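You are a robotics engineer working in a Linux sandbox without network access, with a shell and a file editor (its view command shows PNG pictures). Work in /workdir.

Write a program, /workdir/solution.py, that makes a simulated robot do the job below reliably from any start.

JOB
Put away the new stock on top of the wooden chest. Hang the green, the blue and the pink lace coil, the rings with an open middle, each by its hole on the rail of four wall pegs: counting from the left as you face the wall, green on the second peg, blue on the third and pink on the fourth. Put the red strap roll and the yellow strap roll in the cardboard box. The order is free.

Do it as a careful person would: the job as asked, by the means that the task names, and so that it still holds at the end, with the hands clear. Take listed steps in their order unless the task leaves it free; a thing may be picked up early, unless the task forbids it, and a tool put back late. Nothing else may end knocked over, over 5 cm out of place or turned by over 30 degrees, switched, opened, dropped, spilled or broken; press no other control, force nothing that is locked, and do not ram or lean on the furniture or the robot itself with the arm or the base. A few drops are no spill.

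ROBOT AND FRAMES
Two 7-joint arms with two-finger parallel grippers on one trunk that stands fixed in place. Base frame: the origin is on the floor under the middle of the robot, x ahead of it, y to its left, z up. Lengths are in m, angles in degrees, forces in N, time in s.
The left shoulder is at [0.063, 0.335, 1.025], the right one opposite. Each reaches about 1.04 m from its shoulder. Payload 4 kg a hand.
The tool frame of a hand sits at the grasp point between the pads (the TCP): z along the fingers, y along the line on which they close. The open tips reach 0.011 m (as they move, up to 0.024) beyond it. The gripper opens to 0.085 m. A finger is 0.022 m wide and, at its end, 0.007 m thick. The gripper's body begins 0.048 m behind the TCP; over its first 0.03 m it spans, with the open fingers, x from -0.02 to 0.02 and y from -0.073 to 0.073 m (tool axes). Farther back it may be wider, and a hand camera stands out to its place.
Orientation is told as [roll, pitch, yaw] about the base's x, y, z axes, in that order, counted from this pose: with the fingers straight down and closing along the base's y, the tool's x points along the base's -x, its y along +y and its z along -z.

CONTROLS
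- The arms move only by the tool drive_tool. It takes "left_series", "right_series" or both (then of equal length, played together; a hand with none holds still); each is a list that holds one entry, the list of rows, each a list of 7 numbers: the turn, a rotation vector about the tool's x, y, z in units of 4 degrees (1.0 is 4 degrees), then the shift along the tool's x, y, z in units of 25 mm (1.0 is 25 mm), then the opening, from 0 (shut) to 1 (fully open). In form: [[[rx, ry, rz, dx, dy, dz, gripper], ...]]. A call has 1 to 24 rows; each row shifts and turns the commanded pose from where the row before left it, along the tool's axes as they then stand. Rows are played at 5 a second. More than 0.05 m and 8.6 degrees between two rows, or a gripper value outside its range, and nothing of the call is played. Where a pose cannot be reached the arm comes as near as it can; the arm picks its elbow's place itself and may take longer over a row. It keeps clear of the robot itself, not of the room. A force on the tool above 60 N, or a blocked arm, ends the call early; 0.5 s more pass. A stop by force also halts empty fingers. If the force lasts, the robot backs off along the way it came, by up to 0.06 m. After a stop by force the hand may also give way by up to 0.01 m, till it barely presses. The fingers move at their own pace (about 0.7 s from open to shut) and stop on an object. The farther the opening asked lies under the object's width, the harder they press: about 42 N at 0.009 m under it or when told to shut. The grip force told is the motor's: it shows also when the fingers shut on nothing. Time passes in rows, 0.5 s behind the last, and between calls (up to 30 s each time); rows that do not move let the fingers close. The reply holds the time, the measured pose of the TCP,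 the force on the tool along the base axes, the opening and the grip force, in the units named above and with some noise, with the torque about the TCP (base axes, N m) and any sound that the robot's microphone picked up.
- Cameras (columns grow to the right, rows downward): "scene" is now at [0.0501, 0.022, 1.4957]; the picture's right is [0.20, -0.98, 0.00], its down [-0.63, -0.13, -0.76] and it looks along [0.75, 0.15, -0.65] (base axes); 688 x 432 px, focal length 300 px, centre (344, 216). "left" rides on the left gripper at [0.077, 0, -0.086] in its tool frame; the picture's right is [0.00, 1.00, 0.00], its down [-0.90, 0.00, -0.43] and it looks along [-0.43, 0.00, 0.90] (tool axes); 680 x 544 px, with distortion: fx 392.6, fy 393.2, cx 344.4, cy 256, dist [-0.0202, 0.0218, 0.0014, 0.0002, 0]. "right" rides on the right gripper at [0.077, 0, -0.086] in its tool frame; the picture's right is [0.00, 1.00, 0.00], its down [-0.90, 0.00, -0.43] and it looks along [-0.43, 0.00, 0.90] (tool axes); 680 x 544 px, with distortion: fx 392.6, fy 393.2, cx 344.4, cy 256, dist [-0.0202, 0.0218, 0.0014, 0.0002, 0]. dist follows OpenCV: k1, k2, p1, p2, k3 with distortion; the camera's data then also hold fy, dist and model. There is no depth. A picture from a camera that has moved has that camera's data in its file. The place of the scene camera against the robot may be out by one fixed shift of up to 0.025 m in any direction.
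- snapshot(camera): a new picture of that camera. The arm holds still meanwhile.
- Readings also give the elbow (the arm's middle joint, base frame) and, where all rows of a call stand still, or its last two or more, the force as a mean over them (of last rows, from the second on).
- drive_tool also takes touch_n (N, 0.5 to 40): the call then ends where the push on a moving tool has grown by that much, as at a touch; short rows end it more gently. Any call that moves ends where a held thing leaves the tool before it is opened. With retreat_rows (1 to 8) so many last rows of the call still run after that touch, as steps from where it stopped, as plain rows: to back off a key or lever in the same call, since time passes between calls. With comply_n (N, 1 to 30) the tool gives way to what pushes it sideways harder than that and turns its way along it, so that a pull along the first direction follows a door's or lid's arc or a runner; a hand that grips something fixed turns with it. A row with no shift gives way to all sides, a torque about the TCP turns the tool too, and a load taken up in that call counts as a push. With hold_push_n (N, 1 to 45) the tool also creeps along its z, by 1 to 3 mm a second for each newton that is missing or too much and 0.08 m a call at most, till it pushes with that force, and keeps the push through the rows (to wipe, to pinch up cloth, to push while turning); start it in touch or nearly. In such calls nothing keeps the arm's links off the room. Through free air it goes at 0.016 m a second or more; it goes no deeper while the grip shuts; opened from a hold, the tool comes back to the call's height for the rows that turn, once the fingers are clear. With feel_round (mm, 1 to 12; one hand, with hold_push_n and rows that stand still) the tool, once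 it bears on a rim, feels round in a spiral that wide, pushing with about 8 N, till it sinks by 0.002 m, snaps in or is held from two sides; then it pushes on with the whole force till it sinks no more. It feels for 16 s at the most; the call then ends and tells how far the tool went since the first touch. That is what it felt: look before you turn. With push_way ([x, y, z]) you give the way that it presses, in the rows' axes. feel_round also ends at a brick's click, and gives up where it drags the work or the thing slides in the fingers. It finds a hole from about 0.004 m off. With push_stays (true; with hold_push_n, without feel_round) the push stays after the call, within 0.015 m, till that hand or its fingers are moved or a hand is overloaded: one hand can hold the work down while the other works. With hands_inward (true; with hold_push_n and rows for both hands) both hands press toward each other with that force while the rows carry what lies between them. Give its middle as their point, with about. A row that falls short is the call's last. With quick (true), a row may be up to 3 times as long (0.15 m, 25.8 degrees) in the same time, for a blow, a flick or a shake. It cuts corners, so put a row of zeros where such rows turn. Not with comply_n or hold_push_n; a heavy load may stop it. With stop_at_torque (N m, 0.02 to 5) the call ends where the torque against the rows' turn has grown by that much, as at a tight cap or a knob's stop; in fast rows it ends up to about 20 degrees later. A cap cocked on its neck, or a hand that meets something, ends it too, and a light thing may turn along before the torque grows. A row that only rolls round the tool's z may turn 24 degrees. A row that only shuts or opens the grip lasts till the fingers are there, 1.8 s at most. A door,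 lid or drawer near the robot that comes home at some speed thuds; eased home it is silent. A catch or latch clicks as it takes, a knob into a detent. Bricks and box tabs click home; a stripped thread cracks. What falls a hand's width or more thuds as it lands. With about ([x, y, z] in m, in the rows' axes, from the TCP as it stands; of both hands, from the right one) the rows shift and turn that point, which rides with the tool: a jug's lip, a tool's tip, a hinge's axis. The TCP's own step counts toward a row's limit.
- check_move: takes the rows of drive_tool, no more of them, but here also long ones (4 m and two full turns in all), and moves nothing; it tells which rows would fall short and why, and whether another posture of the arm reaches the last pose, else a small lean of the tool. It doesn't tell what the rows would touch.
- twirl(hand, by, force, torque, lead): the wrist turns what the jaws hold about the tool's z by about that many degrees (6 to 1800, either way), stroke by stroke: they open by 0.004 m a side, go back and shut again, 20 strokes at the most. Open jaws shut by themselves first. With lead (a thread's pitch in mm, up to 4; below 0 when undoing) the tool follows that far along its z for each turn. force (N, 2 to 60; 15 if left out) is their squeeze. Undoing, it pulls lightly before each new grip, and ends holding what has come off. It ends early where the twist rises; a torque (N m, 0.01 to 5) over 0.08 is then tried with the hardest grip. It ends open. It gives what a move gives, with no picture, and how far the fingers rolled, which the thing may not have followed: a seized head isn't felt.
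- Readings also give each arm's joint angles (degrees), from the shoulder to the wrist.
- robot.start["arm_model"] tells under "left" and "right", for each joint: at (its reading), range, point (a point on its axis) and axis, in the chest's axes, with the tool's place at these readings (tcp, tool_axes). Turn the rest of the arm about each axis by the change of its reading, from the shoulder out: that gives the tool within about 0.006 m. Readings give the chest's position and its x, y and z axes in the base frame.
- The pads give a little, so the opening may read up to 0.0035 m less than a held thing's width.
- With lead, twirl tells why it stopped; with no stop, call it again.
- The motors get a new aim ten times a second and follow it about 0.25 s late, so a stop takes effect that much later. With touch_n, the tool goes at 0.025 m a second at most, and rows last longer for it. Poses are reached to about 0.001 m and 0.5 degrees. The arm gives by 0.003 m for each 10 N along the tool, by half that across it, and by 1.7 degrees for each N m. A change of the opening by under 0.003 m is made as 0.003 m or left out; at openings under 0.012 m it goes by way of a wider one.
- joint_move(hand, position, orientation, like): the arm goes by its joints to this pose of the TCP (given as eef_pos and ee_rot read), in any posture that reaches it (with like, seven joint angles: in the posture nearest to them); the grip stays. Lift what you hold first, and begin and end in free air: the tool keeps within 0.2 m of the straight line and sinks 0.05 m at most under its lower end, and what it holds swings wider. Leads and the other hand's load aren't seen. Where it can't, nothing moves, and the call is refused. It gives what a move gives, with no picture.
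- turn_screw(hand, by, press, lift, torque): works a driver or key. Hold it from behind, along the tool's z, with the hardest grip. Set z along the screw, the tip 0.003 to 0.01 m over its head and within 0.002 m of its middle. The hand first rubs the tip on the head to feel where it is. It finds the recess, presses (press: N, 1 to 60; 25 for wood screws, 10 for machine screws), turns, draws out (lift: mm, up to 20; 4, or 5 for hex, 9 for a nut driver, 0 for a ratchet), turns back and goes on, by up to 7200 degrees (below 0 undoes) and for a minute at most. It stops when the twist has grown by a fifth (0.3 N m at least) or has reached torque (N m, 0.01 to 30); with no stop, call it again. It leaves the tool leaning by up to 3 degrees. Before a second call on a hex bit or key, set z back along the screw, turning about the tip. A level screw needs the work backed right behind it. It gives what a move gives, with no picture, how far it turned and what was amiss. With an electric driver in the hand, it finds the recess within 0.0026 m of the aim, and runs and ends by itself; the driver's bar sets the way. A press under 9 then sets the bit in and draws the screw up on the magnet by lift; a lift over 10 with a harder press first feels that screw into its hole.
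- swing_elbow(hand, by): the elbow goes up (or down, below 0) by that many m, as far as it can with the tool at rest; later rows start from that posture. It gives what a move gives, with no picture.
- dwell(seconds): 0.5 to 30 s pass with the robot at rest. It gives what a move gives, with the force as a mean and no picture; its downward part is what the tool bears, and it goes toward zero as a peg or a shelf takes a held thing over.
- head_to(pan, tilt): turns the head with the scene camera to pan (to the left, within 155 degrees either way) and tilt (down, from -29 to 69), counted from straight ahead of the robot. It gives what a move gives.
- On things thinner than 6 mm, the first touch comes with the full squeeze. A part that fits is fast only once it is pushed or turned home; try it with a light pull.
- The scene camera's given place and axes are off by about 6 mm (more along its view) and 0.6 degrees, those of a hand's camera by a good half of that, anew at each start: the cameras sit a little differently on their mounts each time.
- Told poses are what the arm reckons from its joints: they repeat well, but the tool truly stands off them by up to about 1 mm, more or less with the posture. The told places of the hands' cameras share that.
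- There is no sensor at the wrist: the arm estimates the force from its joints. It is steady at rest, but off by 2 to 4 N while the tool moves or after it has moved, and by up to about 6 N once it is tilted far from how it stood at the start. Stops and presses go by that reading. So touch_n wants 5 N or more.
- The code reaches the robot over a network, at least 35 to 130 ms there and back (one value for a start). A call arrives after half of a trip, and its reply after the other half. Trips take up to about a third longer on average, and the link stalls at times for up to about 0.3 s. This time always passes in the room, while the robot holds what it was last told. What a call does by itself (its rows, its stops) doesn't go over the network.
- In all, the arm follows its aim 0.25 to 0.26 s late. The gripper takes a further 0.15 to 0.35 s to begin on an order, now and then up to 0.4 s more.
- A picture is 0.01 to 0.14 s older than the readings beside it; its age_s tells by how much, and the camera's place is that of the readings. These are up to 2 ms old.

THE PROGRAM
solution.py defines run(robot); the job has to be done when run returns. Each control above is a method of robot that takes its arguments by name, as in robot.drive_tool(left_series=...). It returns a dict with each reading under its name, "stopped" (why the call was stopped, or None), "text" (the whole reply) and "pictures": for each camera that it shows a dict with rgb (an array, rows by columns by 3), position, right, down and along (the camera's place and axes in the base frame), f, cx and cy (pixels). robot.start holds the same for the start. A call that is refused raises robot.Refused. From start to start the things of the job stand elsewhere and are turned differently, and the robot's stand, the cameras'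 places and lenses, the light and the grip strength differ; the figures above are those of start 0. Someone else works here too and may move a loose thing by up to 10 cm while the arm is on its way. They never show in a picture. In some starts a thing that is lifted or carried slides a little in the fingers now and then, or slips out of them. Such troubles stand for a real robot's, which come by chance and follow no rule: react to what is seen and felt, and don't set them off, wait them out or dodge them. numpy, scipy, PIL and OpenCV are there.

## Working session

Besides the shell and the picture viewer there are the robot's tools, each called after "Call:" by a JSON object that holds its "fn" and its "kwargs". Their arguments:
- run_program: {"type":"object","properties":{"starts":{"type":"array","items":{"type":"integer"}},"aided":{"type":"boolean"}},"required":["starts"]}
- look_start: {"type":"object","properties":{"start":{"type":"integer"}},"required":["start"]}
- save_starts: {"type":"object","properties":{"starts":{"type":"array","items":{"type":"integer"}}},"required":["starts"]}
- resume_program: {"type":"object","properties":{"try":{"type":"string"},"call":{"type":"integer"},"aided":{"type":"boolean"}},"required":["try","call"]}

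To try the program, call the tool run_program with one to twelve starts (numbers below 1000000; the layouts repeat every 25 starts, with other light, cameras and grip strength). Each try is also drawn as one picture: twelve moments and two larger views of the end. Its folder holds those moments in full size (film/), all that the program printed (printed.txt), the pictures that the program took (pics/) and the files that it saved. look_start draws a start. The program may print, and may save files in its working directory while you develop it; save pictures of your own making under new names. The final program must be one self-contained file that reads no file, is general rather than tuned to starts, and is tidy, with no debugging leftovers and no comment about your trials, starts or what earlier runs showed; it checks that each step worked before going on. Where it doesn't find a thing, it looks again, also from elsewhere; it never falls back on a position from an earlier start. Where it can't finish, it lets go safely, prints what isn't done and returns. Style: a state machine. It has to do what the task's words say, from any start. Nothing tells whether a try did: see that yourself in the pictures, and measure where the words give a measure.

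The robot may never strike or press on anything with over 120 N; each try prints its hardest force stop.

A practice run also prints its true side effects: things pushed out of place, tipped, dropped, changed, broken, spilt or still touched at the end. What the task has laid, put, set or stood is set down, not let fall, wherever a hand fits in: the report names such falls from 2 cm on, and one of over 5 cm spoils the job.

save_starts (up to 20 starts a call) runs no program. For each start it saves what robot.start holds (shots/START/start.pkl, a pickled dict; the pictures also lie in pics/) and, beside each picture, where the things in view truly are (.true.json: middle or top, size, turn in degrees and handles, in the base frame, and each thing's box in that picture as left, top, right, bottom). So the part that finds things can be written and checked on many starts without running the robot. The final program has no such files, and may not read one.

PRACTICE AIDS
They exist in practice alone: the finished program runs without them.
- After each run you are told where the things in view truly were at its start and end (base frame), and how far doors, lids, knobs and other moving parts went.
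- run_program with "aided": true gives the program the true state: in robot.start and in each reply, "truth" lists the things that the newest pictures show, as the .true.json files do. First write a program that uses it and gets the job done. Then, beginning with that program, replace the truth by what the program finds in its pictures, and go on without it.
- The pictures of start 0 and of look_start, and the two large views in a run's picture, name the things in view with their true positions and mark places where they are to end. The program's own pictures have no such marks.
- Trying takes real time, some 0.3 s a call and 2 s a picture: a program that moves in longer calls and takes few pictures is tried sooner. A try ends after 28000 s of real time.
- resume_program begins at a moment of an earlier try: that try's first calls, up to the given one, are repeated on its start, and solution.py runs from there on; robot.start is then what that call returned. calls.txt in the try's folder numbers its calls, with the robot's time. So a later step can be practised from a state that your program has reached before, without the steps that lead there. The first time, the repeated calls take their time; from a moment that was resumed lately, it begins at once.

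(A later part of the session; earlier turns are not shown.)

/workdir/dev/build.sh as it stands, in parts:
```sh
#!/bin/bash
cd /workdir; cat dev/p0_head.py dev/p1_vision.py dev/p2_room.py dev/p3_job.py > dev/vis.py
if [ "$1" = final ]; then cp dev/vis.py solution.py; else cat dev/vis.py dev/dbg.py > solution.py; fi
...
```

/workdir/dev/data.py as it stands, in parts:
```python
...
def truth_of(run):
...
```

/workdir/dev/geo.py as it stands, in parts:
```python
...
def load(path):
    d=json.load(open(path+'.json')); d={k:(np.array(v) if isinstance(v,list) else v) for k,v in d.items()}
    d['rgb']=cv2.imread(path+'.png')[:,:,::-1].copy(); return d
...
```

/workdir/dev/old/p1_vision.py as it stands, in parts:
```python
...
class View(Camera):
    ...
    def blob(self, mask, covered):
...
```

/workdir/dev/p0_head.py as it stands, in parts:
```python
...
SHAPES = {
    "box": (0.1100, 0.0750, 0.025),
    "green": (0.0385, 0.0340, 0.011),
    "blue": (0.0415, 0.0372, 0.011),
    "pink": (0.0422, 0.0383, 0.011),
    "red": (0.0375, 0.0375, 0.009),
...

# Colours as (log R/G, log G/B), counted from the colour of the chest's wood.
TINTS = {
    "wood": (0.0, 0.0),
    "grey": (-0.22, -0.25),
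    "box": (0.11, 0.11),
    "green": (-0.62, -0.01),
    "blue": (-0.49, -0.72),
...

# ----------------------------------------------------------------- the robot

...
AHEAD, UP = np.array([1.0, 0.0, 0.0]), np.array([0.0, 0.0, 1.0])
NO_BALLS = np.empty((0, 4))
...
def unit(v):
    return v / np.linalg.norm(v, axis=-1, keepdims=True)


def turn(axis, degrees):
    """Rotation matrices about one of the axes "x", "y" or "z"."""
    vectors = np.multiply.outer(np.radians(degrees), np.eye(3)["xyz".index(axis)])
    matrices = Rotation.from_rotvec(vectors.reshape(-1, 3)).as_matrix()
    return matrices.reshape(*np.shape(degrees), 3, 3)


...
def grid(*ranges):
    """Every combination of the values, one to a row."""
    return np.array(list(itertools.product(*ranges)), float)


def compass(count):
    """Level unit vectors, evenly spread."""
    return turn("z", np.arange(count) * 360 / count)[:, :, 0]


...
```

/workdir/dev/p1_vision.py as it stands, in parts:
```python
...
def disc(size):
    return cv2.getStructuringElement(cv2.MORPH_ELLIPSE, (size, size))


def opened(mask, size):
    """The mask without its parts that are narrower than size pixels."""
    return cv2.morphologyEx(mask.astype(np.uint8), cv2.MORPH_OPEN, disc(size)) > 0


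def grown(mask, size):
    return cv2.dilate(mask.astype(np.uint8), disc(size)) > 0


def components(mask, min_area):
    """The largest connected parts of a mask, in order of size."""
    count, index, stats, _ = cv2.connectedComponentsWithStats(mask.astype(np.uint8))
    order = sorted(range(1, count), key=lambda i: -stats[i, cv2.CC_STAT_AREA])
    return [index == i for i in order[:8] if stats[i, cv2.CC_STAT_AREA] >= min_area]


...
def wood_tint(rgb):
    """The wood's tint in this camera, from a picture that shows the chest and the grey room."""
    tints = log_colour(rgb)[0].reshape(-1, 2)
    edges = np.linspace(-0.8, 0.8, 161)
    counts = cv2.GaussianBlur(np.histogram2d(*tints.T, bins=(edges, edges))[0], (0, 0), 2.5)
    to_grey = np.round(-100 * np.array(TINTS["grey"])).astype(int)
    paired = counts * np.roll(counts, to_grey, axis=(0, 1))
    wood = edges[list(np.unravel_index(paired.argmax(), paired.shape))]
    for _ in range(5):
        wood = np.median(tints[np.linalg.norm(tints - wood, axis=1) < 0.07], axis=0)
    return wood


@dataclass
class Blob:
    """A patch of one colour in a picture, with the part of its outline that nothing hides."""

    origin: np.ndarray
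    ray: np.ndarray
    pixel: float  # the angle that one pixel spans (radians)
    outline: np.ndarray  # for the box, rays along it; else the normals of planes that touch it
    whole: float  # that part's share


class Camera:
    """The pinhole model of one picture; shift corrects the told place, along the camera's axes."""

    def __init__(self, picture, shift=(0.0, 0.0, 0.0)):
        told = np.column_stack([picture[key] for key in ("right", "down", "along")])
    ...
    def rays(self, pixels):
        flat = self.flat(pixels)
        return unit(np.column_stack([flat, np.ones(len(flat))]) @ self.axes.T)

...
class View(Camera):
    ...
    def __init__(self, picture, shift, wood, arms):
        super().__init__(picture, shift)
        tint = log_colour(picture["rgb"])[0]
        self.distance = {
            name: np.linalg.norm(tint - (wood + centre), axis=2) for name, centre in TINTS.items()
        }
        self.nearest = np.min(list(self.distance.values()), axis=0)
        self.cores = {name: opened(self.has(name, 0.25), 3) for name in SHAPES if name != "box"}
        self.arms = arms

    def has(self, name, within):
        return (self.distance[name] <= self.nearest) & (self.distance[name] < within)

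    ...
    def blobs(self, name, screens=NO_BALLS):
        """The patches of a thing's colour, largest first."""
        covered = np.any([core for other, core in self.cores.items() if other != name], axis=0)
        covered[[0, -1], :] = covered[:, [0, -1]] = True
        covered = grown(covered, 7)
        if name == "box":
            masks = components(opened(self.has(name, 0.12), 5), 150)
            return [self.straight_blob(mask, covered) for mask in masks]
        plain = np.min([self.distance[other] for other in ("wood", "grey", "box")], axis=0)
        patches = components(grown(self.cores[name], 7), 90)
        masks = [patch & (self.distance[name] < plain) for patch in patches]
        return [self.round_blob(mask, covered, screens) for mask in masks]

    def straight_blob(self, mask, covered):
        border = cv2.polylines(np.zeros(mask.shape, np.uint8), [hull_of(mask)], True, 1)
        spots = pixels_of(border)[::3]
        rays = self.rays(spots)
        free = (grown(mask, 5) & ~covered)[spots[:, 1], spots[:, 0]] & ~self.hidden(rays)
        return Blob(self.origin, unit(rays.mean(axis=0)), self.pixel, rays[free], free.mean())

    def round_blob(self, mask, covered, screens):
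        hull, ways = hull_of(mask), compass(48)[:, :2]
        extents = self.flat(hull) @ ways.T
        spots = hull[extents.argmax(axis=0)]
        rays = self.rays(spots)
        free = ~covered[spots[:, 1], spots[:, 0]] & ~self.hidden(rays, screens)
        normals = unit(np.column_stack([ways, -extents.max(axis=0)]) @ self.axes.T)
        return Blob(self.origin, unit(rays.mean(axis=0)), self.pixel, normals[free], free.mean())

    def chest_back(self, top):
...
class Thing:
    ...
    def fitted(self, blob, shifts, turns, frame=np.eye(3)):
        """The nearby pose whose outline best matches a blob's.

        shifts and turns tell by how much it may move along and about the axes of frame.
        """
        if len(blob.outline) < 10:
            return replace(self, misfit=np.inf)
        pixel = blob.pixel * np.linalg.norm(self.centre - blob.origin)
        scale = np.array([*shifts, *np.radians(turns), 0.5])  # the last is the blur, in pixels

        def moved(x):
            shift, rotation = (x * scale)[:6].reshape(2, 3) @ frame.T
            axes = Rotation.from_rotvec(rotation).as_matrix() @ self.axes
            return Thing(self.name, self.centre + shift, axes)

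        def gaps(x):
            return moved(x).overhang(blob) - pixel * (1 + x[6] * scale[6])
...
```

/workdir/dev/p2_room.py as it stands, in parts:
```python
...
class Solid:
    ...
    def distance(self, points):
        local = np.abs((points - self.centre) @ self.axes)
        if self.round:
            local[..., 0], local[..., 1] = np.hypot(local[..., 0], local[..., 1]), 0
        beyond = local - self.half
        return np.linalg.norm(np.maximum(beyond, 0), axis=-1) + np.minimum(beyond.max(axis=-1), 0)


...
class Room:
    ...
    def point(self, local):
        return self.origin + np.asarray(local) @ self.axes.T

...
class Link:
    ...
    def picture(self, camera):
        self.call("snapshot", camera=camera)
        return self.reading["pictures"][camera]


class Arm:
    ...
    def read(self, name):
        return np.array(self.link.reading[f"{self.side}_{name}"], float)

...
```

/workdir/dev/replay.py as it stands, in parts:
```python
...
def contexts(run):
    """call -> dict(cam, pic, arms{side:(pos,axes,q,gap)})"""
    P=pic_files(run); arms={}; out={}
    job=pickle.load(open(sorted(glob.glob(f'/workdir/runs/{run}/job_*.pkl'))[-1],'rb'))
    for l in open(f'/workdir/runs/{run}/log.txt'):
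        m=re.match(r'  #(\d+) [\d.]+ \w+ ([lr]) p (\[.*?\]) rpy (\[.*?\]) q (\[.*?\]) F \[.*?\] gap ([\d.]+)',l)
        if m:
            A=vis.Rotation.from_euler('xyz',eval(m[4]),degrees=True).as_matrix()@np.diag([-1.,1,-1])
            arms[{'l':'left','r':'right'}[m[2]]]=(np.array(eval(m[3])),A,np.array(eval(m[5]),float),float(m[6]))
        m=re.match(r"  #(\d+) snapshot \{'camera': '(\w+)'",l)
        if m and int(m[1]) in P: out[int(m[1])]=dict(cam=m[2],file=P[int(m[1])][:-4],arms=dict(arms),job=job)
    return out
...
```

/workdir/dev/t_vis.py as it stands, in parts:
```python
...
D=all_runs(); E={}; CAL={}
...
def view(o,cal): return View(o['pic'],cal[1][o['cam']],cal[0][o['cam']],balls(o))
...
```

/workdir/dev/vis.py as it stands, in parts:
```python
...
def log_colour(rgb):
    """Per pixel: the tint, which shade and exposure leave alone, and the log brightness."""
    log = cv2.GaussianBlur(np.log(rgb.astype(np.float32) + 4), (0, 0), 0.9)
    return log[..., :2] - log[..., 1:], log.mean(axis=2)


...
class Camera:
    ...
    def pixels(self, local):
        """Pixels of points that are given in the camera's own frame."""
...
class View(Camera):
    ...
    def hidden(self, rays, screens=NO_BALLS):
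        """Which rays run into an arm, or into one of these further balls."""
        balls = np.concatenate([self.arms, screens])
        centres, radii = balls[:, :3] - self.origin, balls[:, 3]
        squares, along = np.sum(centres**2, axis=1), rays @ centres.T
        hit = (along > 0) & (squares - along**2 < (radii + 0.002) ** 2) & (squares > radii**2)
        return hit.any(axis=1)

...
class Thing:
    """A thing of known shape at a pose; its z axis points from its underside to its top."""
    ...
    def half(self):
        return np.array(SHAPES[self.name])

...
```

View /tmp/m.png

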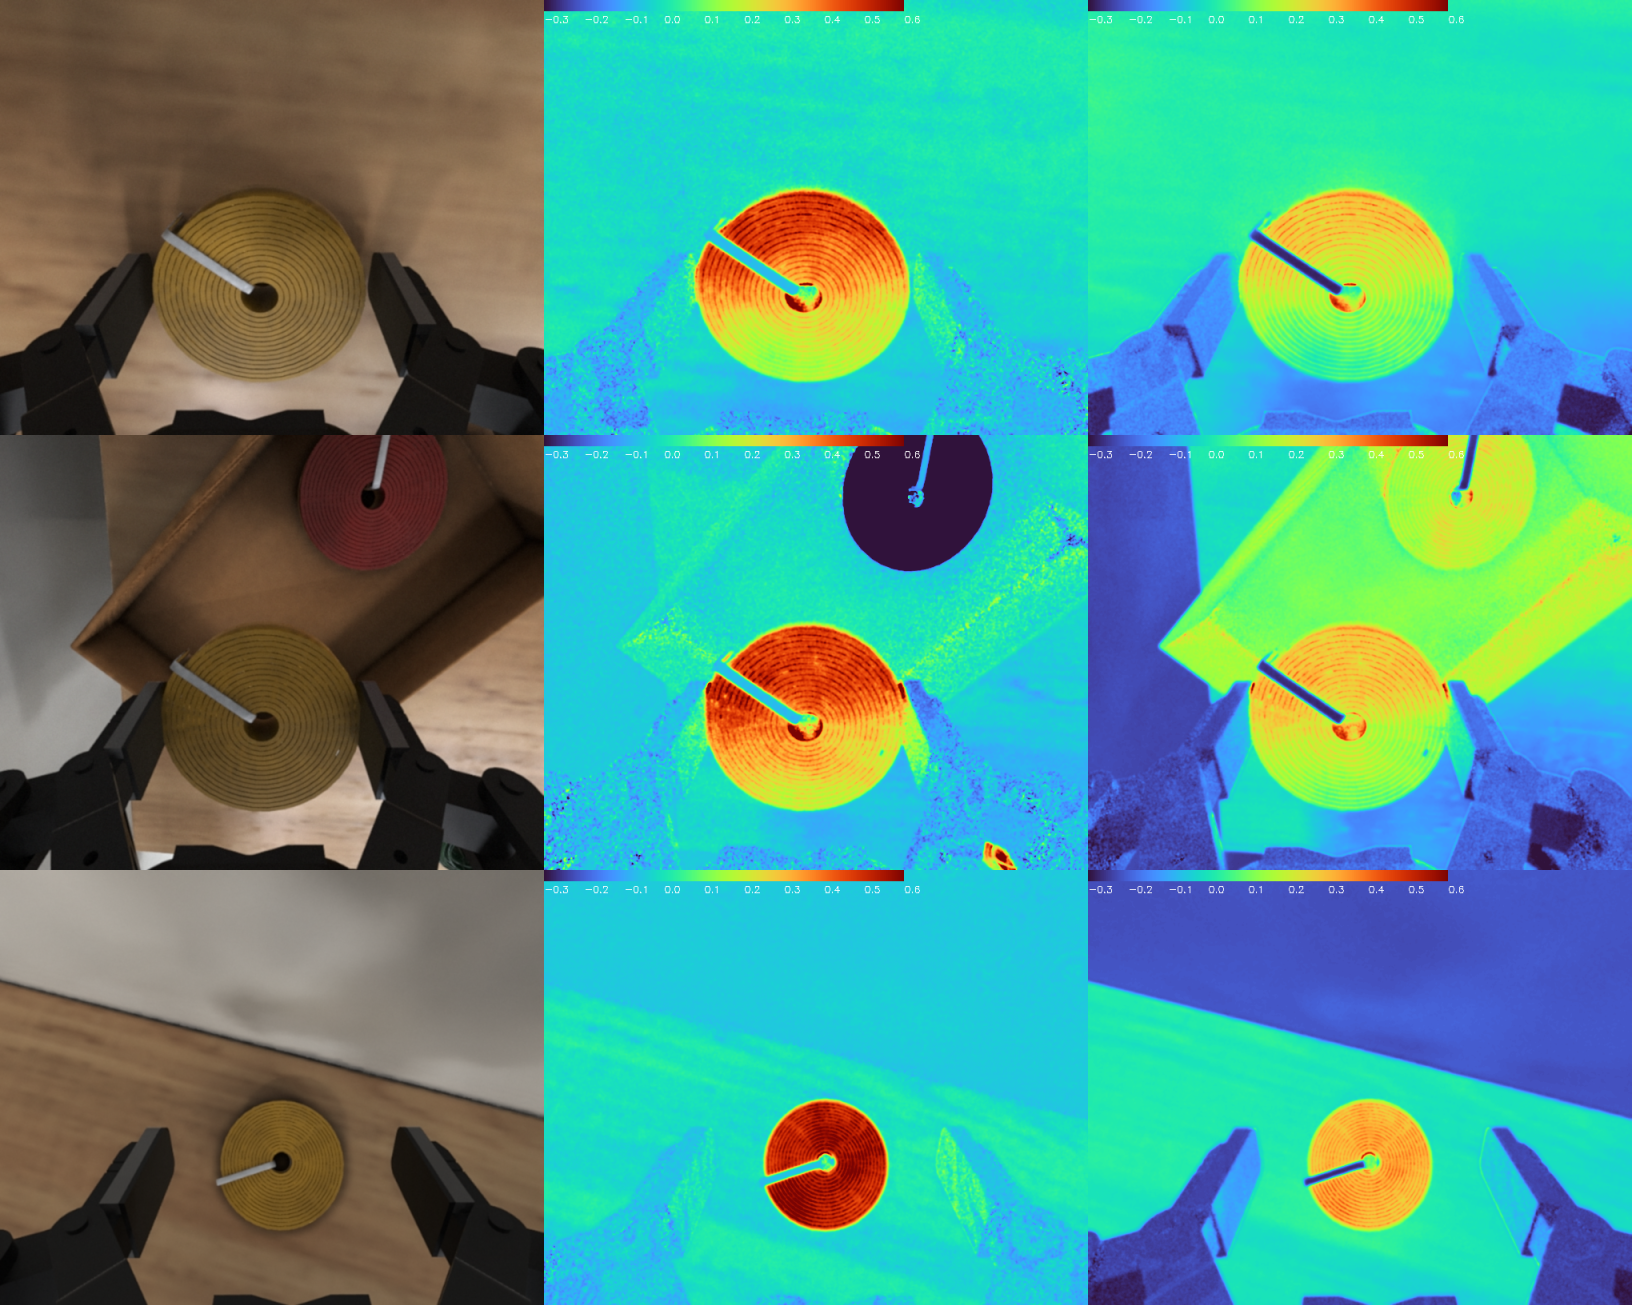

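```bash
cd /workdir/dev && cat mk_blobs.py t_fit.py t_hand.py data.py geo.py | cut -c1-220; ls ../runs/008_start3 ../runs/008_start3/pics | head -40; ls ../shots | head -30
```

```text
from t_vis import *; import replay
CAL=pickle.load(open('cal.pkl','rb')); OUT=[]
for i,run in D.items():
    T=truth_of(run)
    for o in run:
        if o['tag']=='peg': continue
        v=view(o,CAL[i])
        now={}
        for name in SHAPES:
            if name not in T: continue
            c=np.array(T[name]['centre'])
            bl=[b for b in v.blobs(name) if np.linalg.norm(np.cross(c-b.origin,b.ray))<(0.04 if name!='box' else 0.13)]
            if bl: OUT.append(dict(i=i,tag=o['tag'].split()[0],name=name,blob=bl[0],c=c,yaw=T[name]['yaw'],right=v.axes[:,0]))
C=replay.contexts('010_start4')
for n,name,c,yaw in ((87,'green',[0.501,0.153,0.871],171),(106,'green',[0.579,0.041,0.871],162),(129,'blue',[0.511,-0.103,0.871],96),(145,'blue',[0.522,-0.103,0.871],96),(170,'pink',[0.494,-0.211,0.871],162),(186,'pink',
    v=replay.view(C[n]); OUT.append(dict(i=4,tag='close',name=name,blob=v.blobs(name)[0],c=np.array(c),yaw=yaw,right=v.axes[:,0]))
for n in (34,39,42,43,46,47,50,51,59,70,74,75,81):
    v=replay.view(C[n]); c=np.array([0.733,0.269,0.885])
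    bl=[b for b in v.blobs('box') if np.linalg.norm(np.cross(c-b.origin,b.ray))<0.13]
    if bl: OUT.append(dict(i=n,tag='job'+C[n]['cam'][0],name='box',blob=bl[0],c=c,yaw=178,right=v.axes[:,0]))
pickle.dump(OUT,open('blobs.pkl','wb'))
import pickle,sys; from vis import *
np.set_printoptions(precision=1,suppress=True,linewidth=200)
B=pickle.load(open('blobs.pkl','rb'))
def report(names):
  E={}
  for o in B:
    b=o['blob']; name=o['name']
    if name not in names or b.whole<(0.35 if name=='box' else 0.6): continue
    last=Thing(name,o['c']+[0.007,0.007,0],turn('z',o['yaw']+2)) if name=='box' else None
    t=lying(name,b,0.86,last); e=t.centre-o['c']; r=unit(o['right']*[1,1,0]); f=np.cross(UP,r)
    ey=(bearing(t.axes[:,0])-o['yaw']+90)%180-90 if name in PEG_OF or name=='box' else 0
    row=[e@f*1e3,e@r*1e3,e[2]*1e3,ey,t.misfit*1e3,t.doubt*1e3,10*(t.axes[2,2]<0)]
    E.setdefault((name,o['tag']),[]).append(row)
    if name=='box' and (o['tag'].startswith('job') or np.abs(row[:2]).max()>6 or t.misfit>0.002): print('   ',o['i'],o['tag'],'whole %.2f'%b.whole,np.array(row))
  for k,v in sorted(E.items()):
    v=np.array(v); print(k,len(v),'mean',v.mean(0),'sd',v.std(0)[:5],'max',np.abs(v).max(0)[:6])
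if __name__=='__main__': report(sys.argv[1:])
from replay import *; from vis import *
np.set_printoptions(precision=1,suppress=True,linewidth=200)
C=contexts('010_start4')
def lt(h): a=h.axes[:,2]*np.sign(h.axes[2,2]); return np.degrees(np.arctan2(-a[0],a[2]))
for name,side,c,yaw,seq in (('green','left',[0.579,0.041,0.871],158,((106,None),(113,[0.745,0.09,1.169]),(115,[0.829,0.09,1.157]))),('blue','right',[0.522,-0.103,0.871],93,((145,None),(153,[0.75,-0.072,1.173]),(155,[0.74
    held=None
    for n,tr in seq:
        p,A=C[n]['arms'][side][:2]; v=view(C[n])
        prior=Thing(name,np.array(c),turn('z',yaw)) if held is None else held.in_base(p,A)
        t=best_fit([prior.fitted(b,(0.008,0.001 if held else 0.008,0.002),(3,8,20),A) for b in v.blobs(name)]); held=t.in_tool(p,A)
        print(name,n,held.centre*1e3,'err in tool',(t.centre-(tr or c))@A*1e3,'lt %.0f mf %.1f'%(lt(held),t.misfit*1e3))
import pickle,glob,cv2,numpy as np
def load_run(path):
    out=pickle.load(open(path+'/data.pkl','rb'))
    for o in out:
        o['pic']['rgb']=cv2.imdecode(o['pic'].pop('jpg'),1)
    return out
def all_runs(): return {i:load_run(f'/workdir/runs/008_start{i}') for i in range(12)}
def truth_of(run):
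    T=[o for o in run if o['tag']=='head'][0]['truth']; out={}
    rolls=[]
    for t in T:
        if t['name']=='lace coil': out[{0.077:'green',0.084:'blue',0.085:'pink'}[t['size'][0]]]=t
        elif t['name']=='wide strap roll': rolls.append(t)
        elif t['name']=='order box': out['box']=t
        elif 'peg' in t['name']: out[t['name'].split()[0]]=t
    out['red'],out['yellow']=rolls
    for o in run:
        for t in o['truth']:
            if t['name']=='narrow strap roll': out['purple']=t
    return out
import numpy as np,cv2,json
def load(path):
    d=json.load(open(path+'.json')); d={k:(np.array(v) if isinstance(v,list) else v) for k,v in d.items()}
    d['rgb']=cv2.imread(path+'.png')[:,:,::-1].copy(); return d
def K(d): return np.array([[d['f'],0,d['cx']],[0,d.get('fy',d['f']),d['cy']],[0,0,1.]])
def ray(d,uv):
    uv=np.array(uv,float).reshape(-1,1,2)
    n=cv2.undistortPoints(uv,K(d),d.get('dist',np.zeros(5))).reshape(-1,2)
    r=n[:,:1]*d['right']+n[:,1:]*d['down']+d['along']
    return r/np.linalg.norm(r,axis=1,keepdims=True)
def proj(d,P):
    P=np.array(P,float).reshape(-1,3)-d['position']
    c=np.stack([P@d['right'],P@d['down'],P@d['along']],1)
    return cv2.projectPoints(c,np.zeros(3),np.zeros(3),K(d),d.get('dist',np.zeros(5)))[0].reshape(-1,2)
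def tri(obs):
    A=np.zeros((3,3));b=np.zeros(3)
    for d,uv in obs:
        r=ray(d,uv)[0];M=np.eye(3)-np.outer(r,r);A+=M;b+=M@d['position']
    p=np.linalg.solve(A,b); return p,[np.round(proj(d,p)[0]-uv,1) for d,uv in obs]
def onz(d,uv,z,ax=2):
    r=ray(d,uv); return d['position']+r*((z-d['position'][ax])/r[:,ax])[:,None]
../runs/008_start3:
calls.txt
data.pkl
film
film.png
pics
printed.txt
solution.py

../runs/008_start3/pics:
000_left.json
000_left.png
000_right.json
000_right.png
000_scene.json
000_scene.png
005_left.json
005_left.png
006_right.json
006_right.png
011_scene.json
011_scene.png
013_left.json
013_left.png
016_left.json
016_left.png
018_left.json
018_left.png
020_left.json
020_left.png
023_left.json
023_left.png
025_left.json
025_left.png
029_right.json
029_right.png
032_right.json
032_right.png
034_right.json
034_right.png
0
1
10
11
2
3
4
5
6
7
8
9
```

```bash
cd /workdir/dev && cat t_vis.py | cut -c1-200 | head -30; cat > t_scatter.py <<'EOF'
# tint scatter per thing, sampled inside true outlines
from t_vis import *; import replay
CAL=pickle.load(open('cal.pkl','rb')); S={}
def pts(t):
    if t.name=='box': L=grid(np.linspace(-.9,.9,25),np.linspace(-.9,.9,19),[1])*t.half
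    else: L=np.concatenate([compass(40)*r*t.half for r in (0.6,0.7,0.8)])+UP*t.half[2]*0.6
    return t.centre+L@t.axes.T
def add(key,v,rgb,wood,t,scr=NO_BALLS):
    P=pts(t); loc=(P-v.origin)@v.axes; ok=loc[:,2]>0.03; P=P[ok]; px=np.round(v.pixels(loc[ok])).astype(int)
    ok=(px>0).all(1)&(px<np.array(rgb.shape[1::-1])-1).all(1)&~v.hidden(unit(P-v.origin),scr); px=px[ok]
    tt=log_colour(rgb)[0]-wood
    if len(px)>20: S.setdefault((t.name,key),[]).append(tt[px[:,1],px[:,0]])
for i,run in D.items():
    T=truth_of(run)
    for o in run:
        if o['tag']=='peg' or o['cam']=='scene': continue
        v=view(o,CAL[i]); w=CAL[i]['wood'][o['cam']] if 'wood' in CAL[i] else CAL[i][o['cam']][1]
        for name in SHAPES:
            if name in T: add('far',v,o['pic']['rgb'],w,Thing(name,np.array(T[name]['centre']),turn('z',T[name]['yaw'])))
import re
for run in ('010_start4','013_start0','013_start5'):
    C=replay.contexts(run); n=0; tgt=None
    for l in open(f'/workdir/runs/{run}/log.txt'):
        m=re.match(r'  #(\d+)',l)
        if m: n=int(m[1])
        if l.startswith('=='): tgt=l.split()[2]
        if l.startswith('      in hand') and n in C:
            c=np.array(re.findall(r'-?\d+\.\d*',l.split(']')[0]),float)[:3]; p,A=C[n]['arms'][C[n]['cam']][:2]
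            v=replay.view(C[n]); add('close',v,v.rgb,C[n]['job']['wood'][C[n]['cam']],Thing(tgt,p+A@c,A@turn('x',180)))
ims=[]
for key in ('far','close'):
    im=np.zeros((900,900,3),np.uint8); f=lambda t:(int(450+t[0]*450),int(450-t[1]*450))
    col=dict(box=(60,110,160),green=(0,200,0),blue=(255,100,0),pink=(200,120,255),red=(0,0,255),yellow=(0,220,220),purple=(200,0,150))
    for (name,k),v in S.items():
        if k==key:
            for t in np.concatenate(v): cv2.circle(im,f(t),0,col[name])
    for name,t in TINTS.items(): cv2.drawMarker(im,f(t),(255,255,255),0,12,2); cv2.putText(im,name,f(t),0,0.5,(255,255,255),1)
    for g in np.arange(-1,1.01,0.2): cv2.putText(im,'%.1f'%g,(f((g,0))[0],895),0,0.4,(255,255,255),1); cv2.putText(im,'%.1f'%g,(0,f((0,g))[1]),0,0.4,(255,255,255),1)
    ims.append(im)
cv2.imwrite('/tmp/m.png',np.hstack(ims))
EOF
python3 t_scatter.py
```

```text
import sys,pickle,time; sys.path.insert(0,'/workdir/dev')
from data import *; from vis import *; from mont import mont
np.set_printoptions(precision=1,suppress=True,linewidth=200)
D=all_runs(); E={}; CAL={}
def balls(o):
    if o['cam']=='scene':
        b=[arm_balls(*pose_for(h,joints_for(h,np.array([0.33,0.33*s,1.1]),hand_axes(0,10))),0.085) for h,s in SIDES.items()]
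        return np.concatenate(b)
    c=Camera(o['pic']); A=c.axes@CAMERA_AXES.T; p=c.origin-A@CAMERA_IN_TOOL
    return arm_balls(p,A,p-0.6*A[:,2],0.085)
def view(o,cal): return View(o['pic'],cal[1][o['cam']],cal[0][o['cam']],balls(o))
if __name__=='__main__':
  for i,run in D.items():
    T=truth_of(run); wood={};shift={'scene':np.zeros(3)}
    for o in run:
        if o['tag'] in('over','head'): wood[o['cam']]=wood_tint(o['pic']['rgb'])
        if o['tag']=='over': shift[o['cam']]=finger_shift(o['pic'])
    CAL[i]=cal=(wood,shift)
    ov=[view(o,cal) for o in run if o['tag']=='over']; ho=[o for o in run if o['tag']=='head'][0]; hv=view(ho,cal)
    C={}
    for name in STOCK+('purple',):
        bl=[[b for b in v.blobs(name) if b.whole>0.8] for v in ov]
        if all(bl):
            c=crossing([b[0].origin for b in bl],[b[0].ray for b in bl],0.006)
            if c is not None: C[name]=c
    tops=[c[2]-SHAPES[n][2] for n,c in C.items()]; top=np.median(tops)
    P=[];R=[]
    for name in STOCK+('purple',):
        f=[lying(name,b,top) for v in ov for b in v.blobs(name)[:1] if b.whole>0.8]
        if not f: continueTraceback (most recent call last):
  File "/workdir/dev/t_scatter.py", line 17, in <module>
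    v=view(o,CAL[i]); w=CAL[i]['wood'][o['cam']] if 'wood' in CAL[i] else CAL[i][o['cam']][1]
                                                                          ~~~~~~^^^^^^^^^^
TypeError: tuple indices must be integers or slices, not str
```

```bash
cd /workdir/dev && sed -i "s/w=CAL\[i\]\['wood'\].*/w=CAL[i][0][o['cam']]/" t_scatter.py && time python3 t_scatter.py
```

```text
real	1m7.639s
user	1m2.558s
sys	0m2.111s
```

View /tmp/m.png

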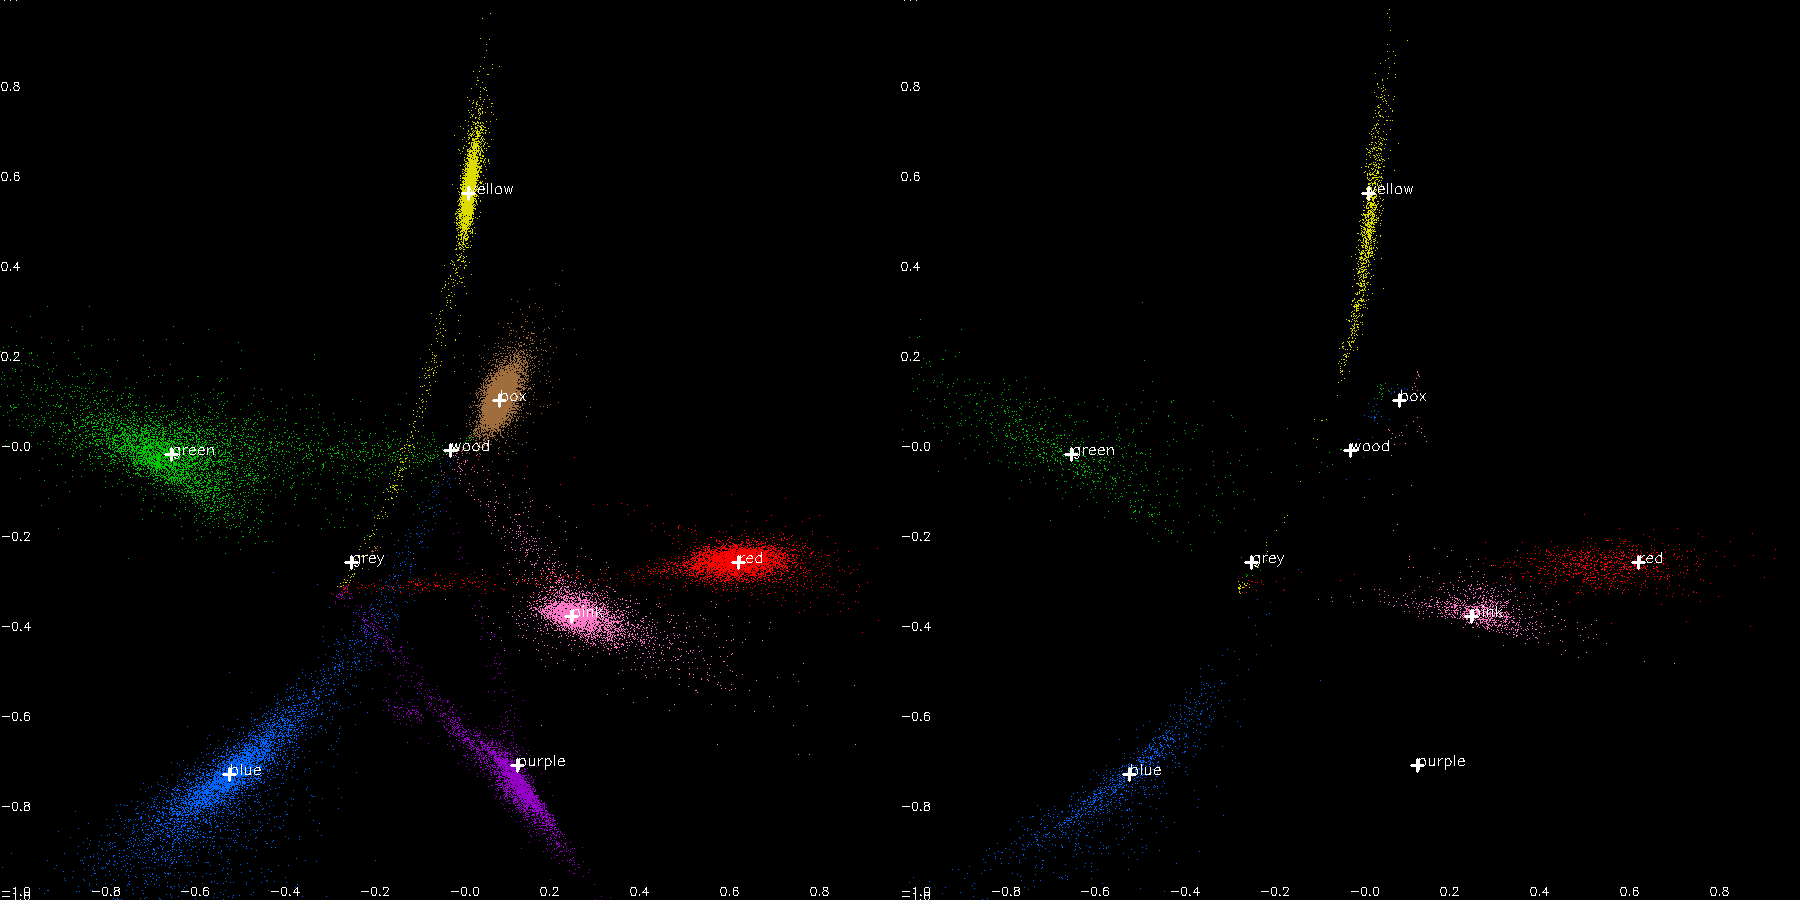

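```bash
cd /workdir/dev && mkdir -p old/v3 && cp p0_head.py p1_vision.py p2_room.py p3_job.py old/v3/ && python3 t_fit.py green blue pink red yellow purple box > /tmp/fit_before.txt; python3 - <<'EOF'
import re
def sub(f,a,b,cnt=1):
    s=open(f).read(); assert s.count(a)>=1,(f,a); open(f,'w').write(s.replace(a,b,cnt))
s=open('p0_head.py').read()
a=s.index('# Colours as (log R/G'); b=s.index('# ----------------------------------------------------------------- the robot')
s=s[:a]+'''# Tints (log R/G, log G/B), counted from that of the chest's wood: from pale in a sheen to deep.
TINTS = {
    "wood": ((-0.05, -0.06), (0.0, 0.0)),
    "grey": ((-0.25, -0.31), (-0.22, -0.25)),
    "box": ((0.11, 0.11), (0.17, 0.25)),
    "green": ((-0.52, -0.10), (-0.95, 0.15)),
    "blue": ((-0.42, -0.62), (-0.80, -0.98)),
    "pink": ((0.18, -0.35), (0.50, -0.46)),
    "red": ((0.42, -0.27), (0.90, -0.24)),
    "yellow": ((0.0, 0.28), (0.08, 0.90)),
    "purple": ((0.03, -0.60), (0.30, -0.93)),
}

'''+s[b:]
open('p0_head.py','w').write(s)

f='p1_vision.py'
sub(f,'np.array(TINTS["grey"])','np.array(TINTS["grey"][1])')
sub(f,'''@dataclass
class Blob:''','''def tint_distance(tints, pale, deep):
    """How far tints lie from the range between two others."""
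    span = np.subtract(deep, pale)
    shares = np.clip((tints - pale) @ span / (span @ span), 0, 1)
    return np.linalg.norm(tints - pale - shares[..., None] * span, axis=-1)


@dataclass
class Blob:''')
sub(f,'''    whole: float  # that part's share
''','''    whole: float  # that part's share
    area: int  # in pixels

    def grain(self, point):
        """How long a pixel is at a point."""
        return self.pixel * np.linalg.norm(point - self.origin)
''')
sub(f,'''        tint = log_colour(picture["rgb"])[0]
        self.distance = {
            name: np.linalg.norm(tint - (wood + centre), axis=2) for name, centre in TINTS.items()
        }
        self.nearest = np.min(list(self.distance.values()), axis=0)
        self.cores = {name: opened(self.has(name, 0.25), 3) for name in SHAPES if name != "box"}
''','''        tints = log_colour(picture["rgb"])[0] - wood
        self.distance = {name: tint_distance(tints, *ends) for name, ends in TINTS.items()}
        self.nearest = np.min(list(self.distance.values()), axis=0)
        self.cores = {name: opened(self.has(name, 0.15), 3) for name in SHAPES if name != "box"}
''')
sub(f,'''            masks = components(opened(self.has(name, 0.12), 5), 150)
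            return [self.straight_blob(mask, covered) for mask in masks]
        plain = np.min([self.distance[other] for other in ("wood", "grey", "box")], axis=0)
        patches = components(grown(self.cores[name], 7), 90)
        masks = [patch & (self.distance[name] < plain) for patch in patches]
        return [self.round_blob(mask, covered, screens) for mask in masks]
''','''            bare = grown(opened(self.has("wood", 0.12) | self.has("grey", 0.2), 3), 9)
            masks = components(opened(self.has(name, 0.12), 5), 150)
            return [self.straight_blob(mask, covered | ~bare) for mask in masks]
        vivid = np.min([self.distance[plain] for plain in ("wood", "grey", "box")], axis=0)
        half_way = np.minimum(cv2.dilate(vivid, disc(7)) / 2, 0.24)
        tinted = (self.distance[name] < vivid) & (vivid > half_way)
        masks = [patch & tinted for patch in components(grown(self.cores[name], 7), 90)]
        return [self.round_blob(mask, covered, screens) for mask in masks if mask.any()]
''')
sub(f,'''        return Blob(self.origin, unit(rays.mean(axis=0)), self.pixel, rays[free], free.mean())
''','''        middle = unit(rays.mean(axis=0))
        return Blob(self.origin, middle, self.pixel, rays[free], free.mean(), mask.sum())
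''')
sub(f,'''        return Blob(self.origin, unit(rays.mean(axis=0)), self.pixel, normals[free], free.mean())
''','''        middle = unit(rays.mean(axis=0))
        return Blob(self.origin, middle, self.pixel, normals[free], free.mean(), mask.sum())
''')
sub(f,'''        if len(blob.outline) < 10:
            return replace(self, misfit=np.inf)
        pixel = blob.pixel * np.linalg.norm(self.centre - blob.origin)
''','''        pixel = blob.grain(self.centre)
        if len(blob.outline) < 10 or blob.area * pixel**2 < 0.5 * np.prod(self.half[:2]):
            return replace(self, misfit=np.inf)
''')
EOF
cd /workdir && dev/build.sh && cd dev && sed -i 's/^def report/def lying_(name,b,floor,last):\n    r=lying(name,b,floor,last)\n    return r if isinstance(r,Thing) else min(r,key=lambda t:t.misfit+0.0005*((t.axes[2,2]<0)+(min(t.offset(last)\/0.03,1) if last else 0)))\ndef report/; s/t=lying(name/t=lying_(name/' t_fit.py && time python3 mk_blobs.py && python3 t_fit.py green blue pink red yellow purple box > /tmp/fit_after.txt; cat /tmp/fit_before.txt; echo; cat /tmp/fit_after.txt
```

```text
1546 solution.py
    1 over whole 0.38 [  7.7  -7.9   0.  -71.5   2.3  21.7   0. ]
    1 head whole 0.99 [-4.4  4.5  0.2  1.8  2.1 13.4  0. ]
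    2 over whole 0.80 [-6.6  2.7  0.1 -0.3  0.9 11.2  0. ]
    2 head whole 1.00 [-4.8  2.4 -0.1 -1.4  2.1 15.6  0. ]
    3 head whole 1.00 [-8.2  2.6 -0.1  0.3  1.6 15.8  0. ]
    4 over whole 0.70 [-6.2  3.4  0.1  0.6  1.1 12.5  0. ]
    4 head whole 1.00 [-3.7  6.  -0.1  0.5  1.5 14.8  0. ]
    6 head whole 0.71 [-4.4 11.4  0.3  3.1  3.4 19.3  0. ]
    7 head whole 0.88 [-0.7  4.7 -0.   0.8  2.2 18.3  0. ]
    8 head whole 0.90 [-9.8  3.2  0.1  1.1  1.7 16.7  0. ]
    9 over whole 0.47 [-2.5 46.1  0.3 -0.3  1.9 18.2  0. ]
    10 over whole 0.76 [-15.6  -2.   -0.4  -0.7   1.3  13.    0. ]
    10 head whole 1.00 [-14.8   5.4  -0.1   1.    1.2  14.7   0. ]
    10 look whole 0.39 [-70.8  94.1   0.    8.    inf   0.    0. ]
    11 head whole 1.00 [-8.2  2.9  0.   1.1  1.  13.5  0. ]
    39 jobs whole 0.92 [-6.7 10.6 -0.1  0.8  1.9 15.9  0. ]
    42 jobs whole 0.91 [-7.8 10.3 -0.2 -0.1  1.3 16.   0. ]
    43 jobl whole 0.37 [0.6 1.5 0.5 0.  0.2 5.7 0. ]
    46 jobs whole 0.83 [-3.6  9.2 -0.   0.9  1.3 17.4  0. ]
    47 jobl whole 0.54 [ 1.3  0.5 -0.2  0.3  0.4  4.   0. ]
    50 jobs whole 0.84 [-2.7  8.8  0.   1.2  1.1 17.3  0. ]
    51 jobl whole 0.51 [ 1.2  0.7 -0.1  0.2  0.2  4.2  0. ]
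    59 jobs whole 1.00 [-6.3  9.6 -0.1  0.6  2.  14.4  0. ]
    74 jobs whole 0.84 [-6.2 11.  -0.1  0.3  1.8 17.4  0. ]
    75 jobl whole 0.62 [0.6 0.2 0.3 0.4 0.2 3.5 0. ]
    81 jobs whole 1.00 [-6.4  9.4 -0.2  1.   1.8 14.7  0. ]
('blue', 'close') 2 mean [-0.4  0.  -0.9 -1.1  0.2  1.8  0. ] sd [0.4 1.7 0.4 2.1 0. ] max [0.7 1.7 1.2 3.2 0.3 1.9]
('blue', 'head') 12 mean [-0.2  0.5 -0.  -0.5  0.6 12.   0. ] sd [2.4 2.  0.  4.  0.1] max [ 4.8  3.7  0.1  9.2  0.7 13.5]
('blue', 'look') 30 mean [-1.3  0.   0.1 -2.8  0.3  3.7  0. ] sd [1.1 1.5 0.2 3.  0.1] max [ 4.   3.4  0.3 13.7  0.9  9. ]
('blue', 'over') 24 mean [-0.9 -0.6 -0.  -3.   0.4  6.8  0. ] sd [2.2 1.8 0.  4.3 0.3] max [ 6.5  5.   0.1 17.7  1.6  9.3]
('box', 'head') 12 mean [-4.9  4.3  0.   0.7  1.8 15.3  0. ] sd [4.5 2.4 0.2 1.3 0.6] max [14.8 11.4  0.3  3.1  3.4 19.3]
('box', 'jobl') 4 mean [0.9 0.8 0.1 0.2 0.3 4.3 0. ] sd [0.3 0.5 0.3 0.1 0.1] max [1.3 1.5 0.5 0.4 0.4 5.7]
('box', 'jobs') 7 mean [-5.7  9.9 -0.1  0.7  1.6 16.1  0. ] sd [1.7 0.7 0.1 0.4 0.3] max [ 7.8 11.   0.2  1.2  2.  17.4]
('box', 'look') 22 mean [-2.7  4.7  0.   0.2  inf  5.5  0. ] sd [14.9 19.6  0.4  1.8  nan] max [70.8 94.1  1.5  8.   inf  9.9]
('box', 'over') 24 mean [-1.   2.7  0.2 -2.8  1.1 10.8  0. ] sd [ 4.5  9.5  0.4 14.3  0.4] max [15.6 46.1  1.1 71.5  2.3 21.7]
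('green', 'close') 2 mean [-1.2  0.1  1.2 -5.9  0.5  1.7  0. ] sd [0.5 0.3 0.  0.  0. ] max [1.6 0.5 1.2 5.9 0.5 1.7]
('green', 'head') 12 mean [-0.4  1.5  0.  -1.5  0.6 12.   0. ] sd [2.5 1.8 0.  9.  0.1] max [ 6.6  5.   0.1 17.2  0.9 13.4]
('green', 'look') 26 mean [-0.6  0.3  0.1 -7.7  0.5  4.1  0. ] sd [ 1.4  1.4  0.2 18.4  0.5] max [ 4.3  5.7  0.5 89.7  2.8  8.3]
('green', 'over') 23 mean [-0.4 -0.3  0.  -5.9  0.5  6.7  0. ] sd [ 2.9  1.7  0.1 13.6  0.2] max [ 9.3  4.   0.2 57.9  1.1  9.4]
('pink', 'close') 2 mean [-2.1  0.9 -1.1  3.8  0.3  1.9  0. ] sd [0.1 0.3 0.  0.  0. ] max [2.2 1.3 1.1 3.8 0.3 1.9]
('pink', 'head') 12 mean [ 1.2 -0.4  0.   6.7  0.5 12.5  0. ] sd [2.9 2.2 0.  5.  0.1] max [ 5.4  5.   0.1 12.   0.7 14.3]
('pink', 'look') 21 mean [-0.7 -0.9  0.2  1.9  0.4  3.5  0. ] sd [1.1 1.3 0.1 5.2 0.2] max [ 2.7  4.3  0.4 16.9  1.2  5.4]
('pink', 'over') 19 mean [-0.4 -1.7  0.1  6.2  0.4  6.6  0. ] sd [2.  2.  0.  4.5 0. ] max [ 4.5  6.8  0.2 19.1  0.5 10.7]
('purple', 'head') 12 mean [ 1.5 -0.4  0.   0.   0.6 14.6  0. ] sd [3.8 2.  0.  0.  0.2] max [ 6.5  3.9  0.   0.   1.  19.5]
('purple', 'look') 6 mean [ 4.3 -0.7 -0.2  0.   0.9  4.8  0. ] sd [11.8  1.6  0.1  0.   1. ] max [30.6  3.2  0.4  0.   3.1  5.7]
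('purple', 'over') 24 mean [-0.1 -0.6  0.   0.   0.4  8.4  0. ] sd [3.  2.4 0.  0.  0.1] max [ 5.9  6.3  0.1  0.   0.4 11.1]
('red', 'head') 12 mean [ 0.9 -0.4 -0.   0.   0.7 15.6  0. ] sd [3.5 1.9 0.  0.  0.2] max [ 7.   3.5  0.1  0.   1.  17.4]
('red', 'look') 25 mean [-0.2 -0.3 -0.1  0.   0.4  3.9  0. ] sd [1.4 1.2 0.2 0.  0.1] max [3.1 3.6 0.5 0.  0.7 6.2]
('red', 'over') 23 mean [ 1.  -0.7 -0.   0.   0.5  7.9  0. ] sd [2.9 2.1 0.  0.  0.1] max [7.9 4.1 0.1 0.  0.6 9.5]
('yellow', 'head') 12 mean [ 1.  -0.9  0.   0.   0.8 15.4  0. ] sd [4.1 2.3 0.  0.  0.2] max [ 7.4  4.7  0.1  0.   1.4 17.3]
('yellow', 'look') 20 mean [-0.3  0.1 -0.1  0.   0.4  3.4  0. ] sd [1.2 1.7 0.2 0.  0.1] max [2.9 3.4 0.6 0.  0.6 5. ]
('yellow', 'over') 24 mean [ 0.2 -0.4 -0.   0.   0.5  8.3  0. ] sd [3.6 2.4 0.  0.  0.1] max [ 8.4  5.6  0.1  0.   0.7 10.4]

    1 over whole 0.38 [  7.7  -7.9   0.  -71.5   2.3  21.7   0. ]
    1 head whole 0.99 [-4.4  4.5  0.2  1.8  2.1 13.4  0. ]
    2 over whole 0.81 [-6.6  2.7  0.1 -0.3  0.9 11.1  0. ]
    2 head whole 1.00 [-4.8  2.4 -0.1 -1.4  2.1 15.6  0. ]
    3 head whole 1.00 [-8.2  2.6 -0.1  0.3  1.6 15.8  0. ]
    4 over whole 0.70 [-6.2  3.4  0.1  0.6  1.1 12.5  0. ]
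    4 head whole 1.00 [-3.6  6.3 -0.1  0.8  1.6 14.8  0. ]
    6 head whole 0.72 [-7.4  7.1  0.3  3.4  3.6 18.8  0. ]
    7 head whole 0.84 [-0.3  4.9 -0.   1.   2.1 19.2  0. ]
    8 head whole 0.92 [-10.3   4.3   0.2   1.1   2.   16.4   0. ]
    9 over whole 0.47 [-2.5 46.1  0.3 -0.3  1.9 18.2  0. ]
    10 over whole 0.76 [-15.6  -2.   -0.4  -0.7   1.3  13.    0. ]
    10 head whole 1.00 [-14.8   5.4  -0.1   1.    1.2  14.7   0. ]
    10 look whole 0.39 [-70.8  94.1   0.    8.    inf   0.    0. ]
    11 head whole 1.00 [-8.2  2.9  0.   1.1  1.  13.5  0. ]
    39 jobs whole 0.92 [-6.7 10.6 -0.1  0.8  1.9 15.9  0. ]
    42 jobs whole 0.91 [-7.8 10.3 -0.2 -0.1  1.3 16.   0. ]
    43 jobl whole 0.37 [0.6 1.5 0.5 0.  0.2 5.7 0. ]
    46 jobs whole 0.86 [-3.9  9.3 -0.1  0.8  1.4 16.8  0. ]
    47 jobl whole 0.49 [ 1.3  0.5 -0.1  0.3  0.2  4.4  0. ]
    50 jobs whole 0.85 [-2.8  8.8  0.   1.2  1.2 17.   0. ]
    51 jobl whole 0.51 [ 1.2  0.7 -0.1  0.2  0.2  4.2  0. ]
    59 jobs whole 1.00 [-6.3  9.6 -0.1  0.6  2.  14.4  0. ]
    74 jobs whole 0.83 [-5.7 10.7 -0.1  0.4  1.8 17.1  0. ]
    75 jobl whole 0.62 [0.6 0.2 0.3 0.4 0.2 3.5 0. ]
    81 jobs whole 1.00 [-6.4  9.4 -0.2  1.   1.8 14.7  0. ]
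('blue', 'close') 2 mean [-0.3  0.  -0.8 -1.4  0.2  1.8  0. ] sd [0.3 1.7 0.3 2.1 0. ] max [0.7 1.8 1.1 3.5 0.3 1.9]
('blue', 'head') 12 mean [-0.   0.5 -0.  -0.2  0.5 12.1  0. ] sd [2.3 1.9 0.  5.6 0.1] max [ 4.6  3.6  0.1 13.3  0.7 13.5]
('blue', 'look') 30 mean [-1.3  0.   0.1 -2.4  0.3  3.7  0. ] sd [1.1 1.5 0.1 2.3 0.1] max [3.9 3.4 0.3 8.6 0.8 9. ]
('blue', 'over') 24 mean [-0.8 -0.6 -0.  -3.   0.4  6.8  0. ] sd [2.2 1.8 0.  4.6 0.3] max [ 6.5  4.9  0.1 17.2  1.8  9.6]
('box', 'head') 12 mean [-5.2  4.1  0.   0.7  1.8 15.3  0. ] sd [4.5 1.6 0.1 1.3 0.7] max [14.8  7.1  0.3  3.4  3.6 19.2]
('box', 'jobl') 4 mean [0.9 0.8 0.1 0.2 0.2 4.4 0. ] sd [0.3 0.5 0.2 0.1 0. ] max [1.3 1.5 0.5 0.4 0.2 5.7]
('box', 'jobs') 7 mean [-5.7  9.8 -0.1  0.7  1.6 16.   0. ] sd [1.6 0.6 0.1 0.4 0.3] max [ 7.8 10.7  0.2  1.2  2.  17.1]
('box', 'look') 23 mean [-2.5  4.5 -0.   0.2  inf  5.6  0. ] sd [14.6 19.2  0.4  1.7  nan] max [70.8 94.1  1.5  8.   inf 11.7]
('box', 'over') 24 mean [-1.   2.7  0.2 -2.9  1.1 10.7  0. ] sd [ 4.6  9.5  0.4 14.3  0.4] max [15.6 46.1  1.1 71.5  2.3 21.7]
('green', 'close') 2 mean [-1.2  0.1  1.3 -6.2  0.5  1.7  0. ] sd [0.5 0.3 0.  0.7 0. ] max [1.6 0.5 1.3 6.9 0.5 1.8]
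('green', 'head') 12 mean [-0.5  1.6  0.  -1.4  0.6 12.   0. ] sd [2.5 1.8 0.  8.8 0.1] max [ 6.5  4.9  0.1 18.5  0.9 13.4]
('green', 'look') 25 mean [-0.8  0.4  0.1 -1.6  0.6  4.   0. ] sd [ 1.3  1.2  0.3 18.   0.5] max [ 4.7  5.   0.6 68.5  2.8  8.4]
('green', 'over') 23 mean [-0.4 -0.3  0.  -5.1  0.5  6.7  0. ] sd [ 2.9  1.6  0.1 13.1  0.2] max [ 9.5  3.8  0.2 54.6  1.   9.5]
('pink', 'close') 2 mean [-2.   0.9 -1.   4.2  0.3  1.9  0. ] sd [0.1 0.3 0.1 0.6 0. ] max [2.2 1.2 1.1 4.8 0.3 1.9]
('pink', 'head') 12 mean [ 1.  -0.6  0.   6.   0.5 13.   0. ] sd [2.9 2.3 0.  6.4 0.1] max [ 5.3  5.2  0.1 11.8  0.6 18.9]
('pink', 'look') 20 mean [-0.7 -0.9  0.3  1.6  0.4  3.5  0. ] sd [1.1 1.3 0.1 5.3 0.1] max [ 2.6  4.3  0.5 12.1  0.5  5.7]
('pink', 'over') 19 mean [-0.5 -1.8  0.2  5.7  0.4  6.7  0. ] sd [2.  2.  0.  4.8 0. ] max [ 4.6  7.1  0.2 17.6  0.5 11.3]
('purple', 'head') 12 mean [ 1.9 -0.3  0.   0.   0.6 14.   0. ] sd [3.7 2.  0.  0.  0.1] max [ 6.7  3.8  0.1  0.   0.9 15.8]
('purple', 'look') 5 mean [-0.9 -0.7 -0.2  0.   0.4  4.6  0. ] sd [1.  1.5 0.1 0.  0.2] max [2.6 2.8 0.3 0.  0.8 5.2]
('purple', 'over') 24 mean [ 0.  -0.5  0.   0.   0.4  8.1  0. ] sd [3.  2.4 0.  0.  0. ] max [ 5.8  6.1  0.1  0.   0.5 10.4]
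('red', 'head') 12 mean [ 1.5 -0.5  0.   0.   0.8 14.7  0. ] sd [3.6 1.8 0.  0.  0.2] max [ 8.1  3.2  0.   0.   1.1 15.4]
('red', 'look') 25 mean [-0.2 -0.2  0.1  0.   0.5  3.7  0. ] sd [1.4 1.4 0.2 0.  0.2] max [3.3 4.8 0.6 0.  1.  6.2]
('red', 'over') 23 mean [ 1.1 -0.6  0.1  0.   0.6  7.8  0. ] sd [2.9 2.1 0.  0.  0.1] max [7.8 3.9 0.1 0.  0.9 9.3]
('yellow', 'head') 12 mean [ 3.1 -0.6  0.   0.   0.9 15.4  0. ] sd [4.  1.9 0.  0.  0.3] max [ 8.   3.2  0.1  0.   1.4 17.4]
('yellow', 'look') 20 mean [-0.3  0.1 -0.1  0.   0.4  3.4  0. ] sd [1.1 1.7 0.2 0.  0.1] max [3.  3.3 0.5 0.  0.6 5. ]
('yellow', 'over') 24 mean [ 1.1 -0.2 -0.   0.   0.5  8.3  0. ] sd [3.6 2.5 0.  0.  0.1] max [ 8.6  5.3  0.1  0.   0.8 10.4]
numpy/_core/_methods.py:190: RuntimeWarning: invalid value encountered in subtract
  x = asanyarray(arr - arrmean)

real	0m55.681s
user	0m55.410s
sys	0m1.199s
numpy/_core/_methods.py:190: RuntimeWarning: invalid value encountered in subtract
  x = asanyarray(arr - arrmean)
```

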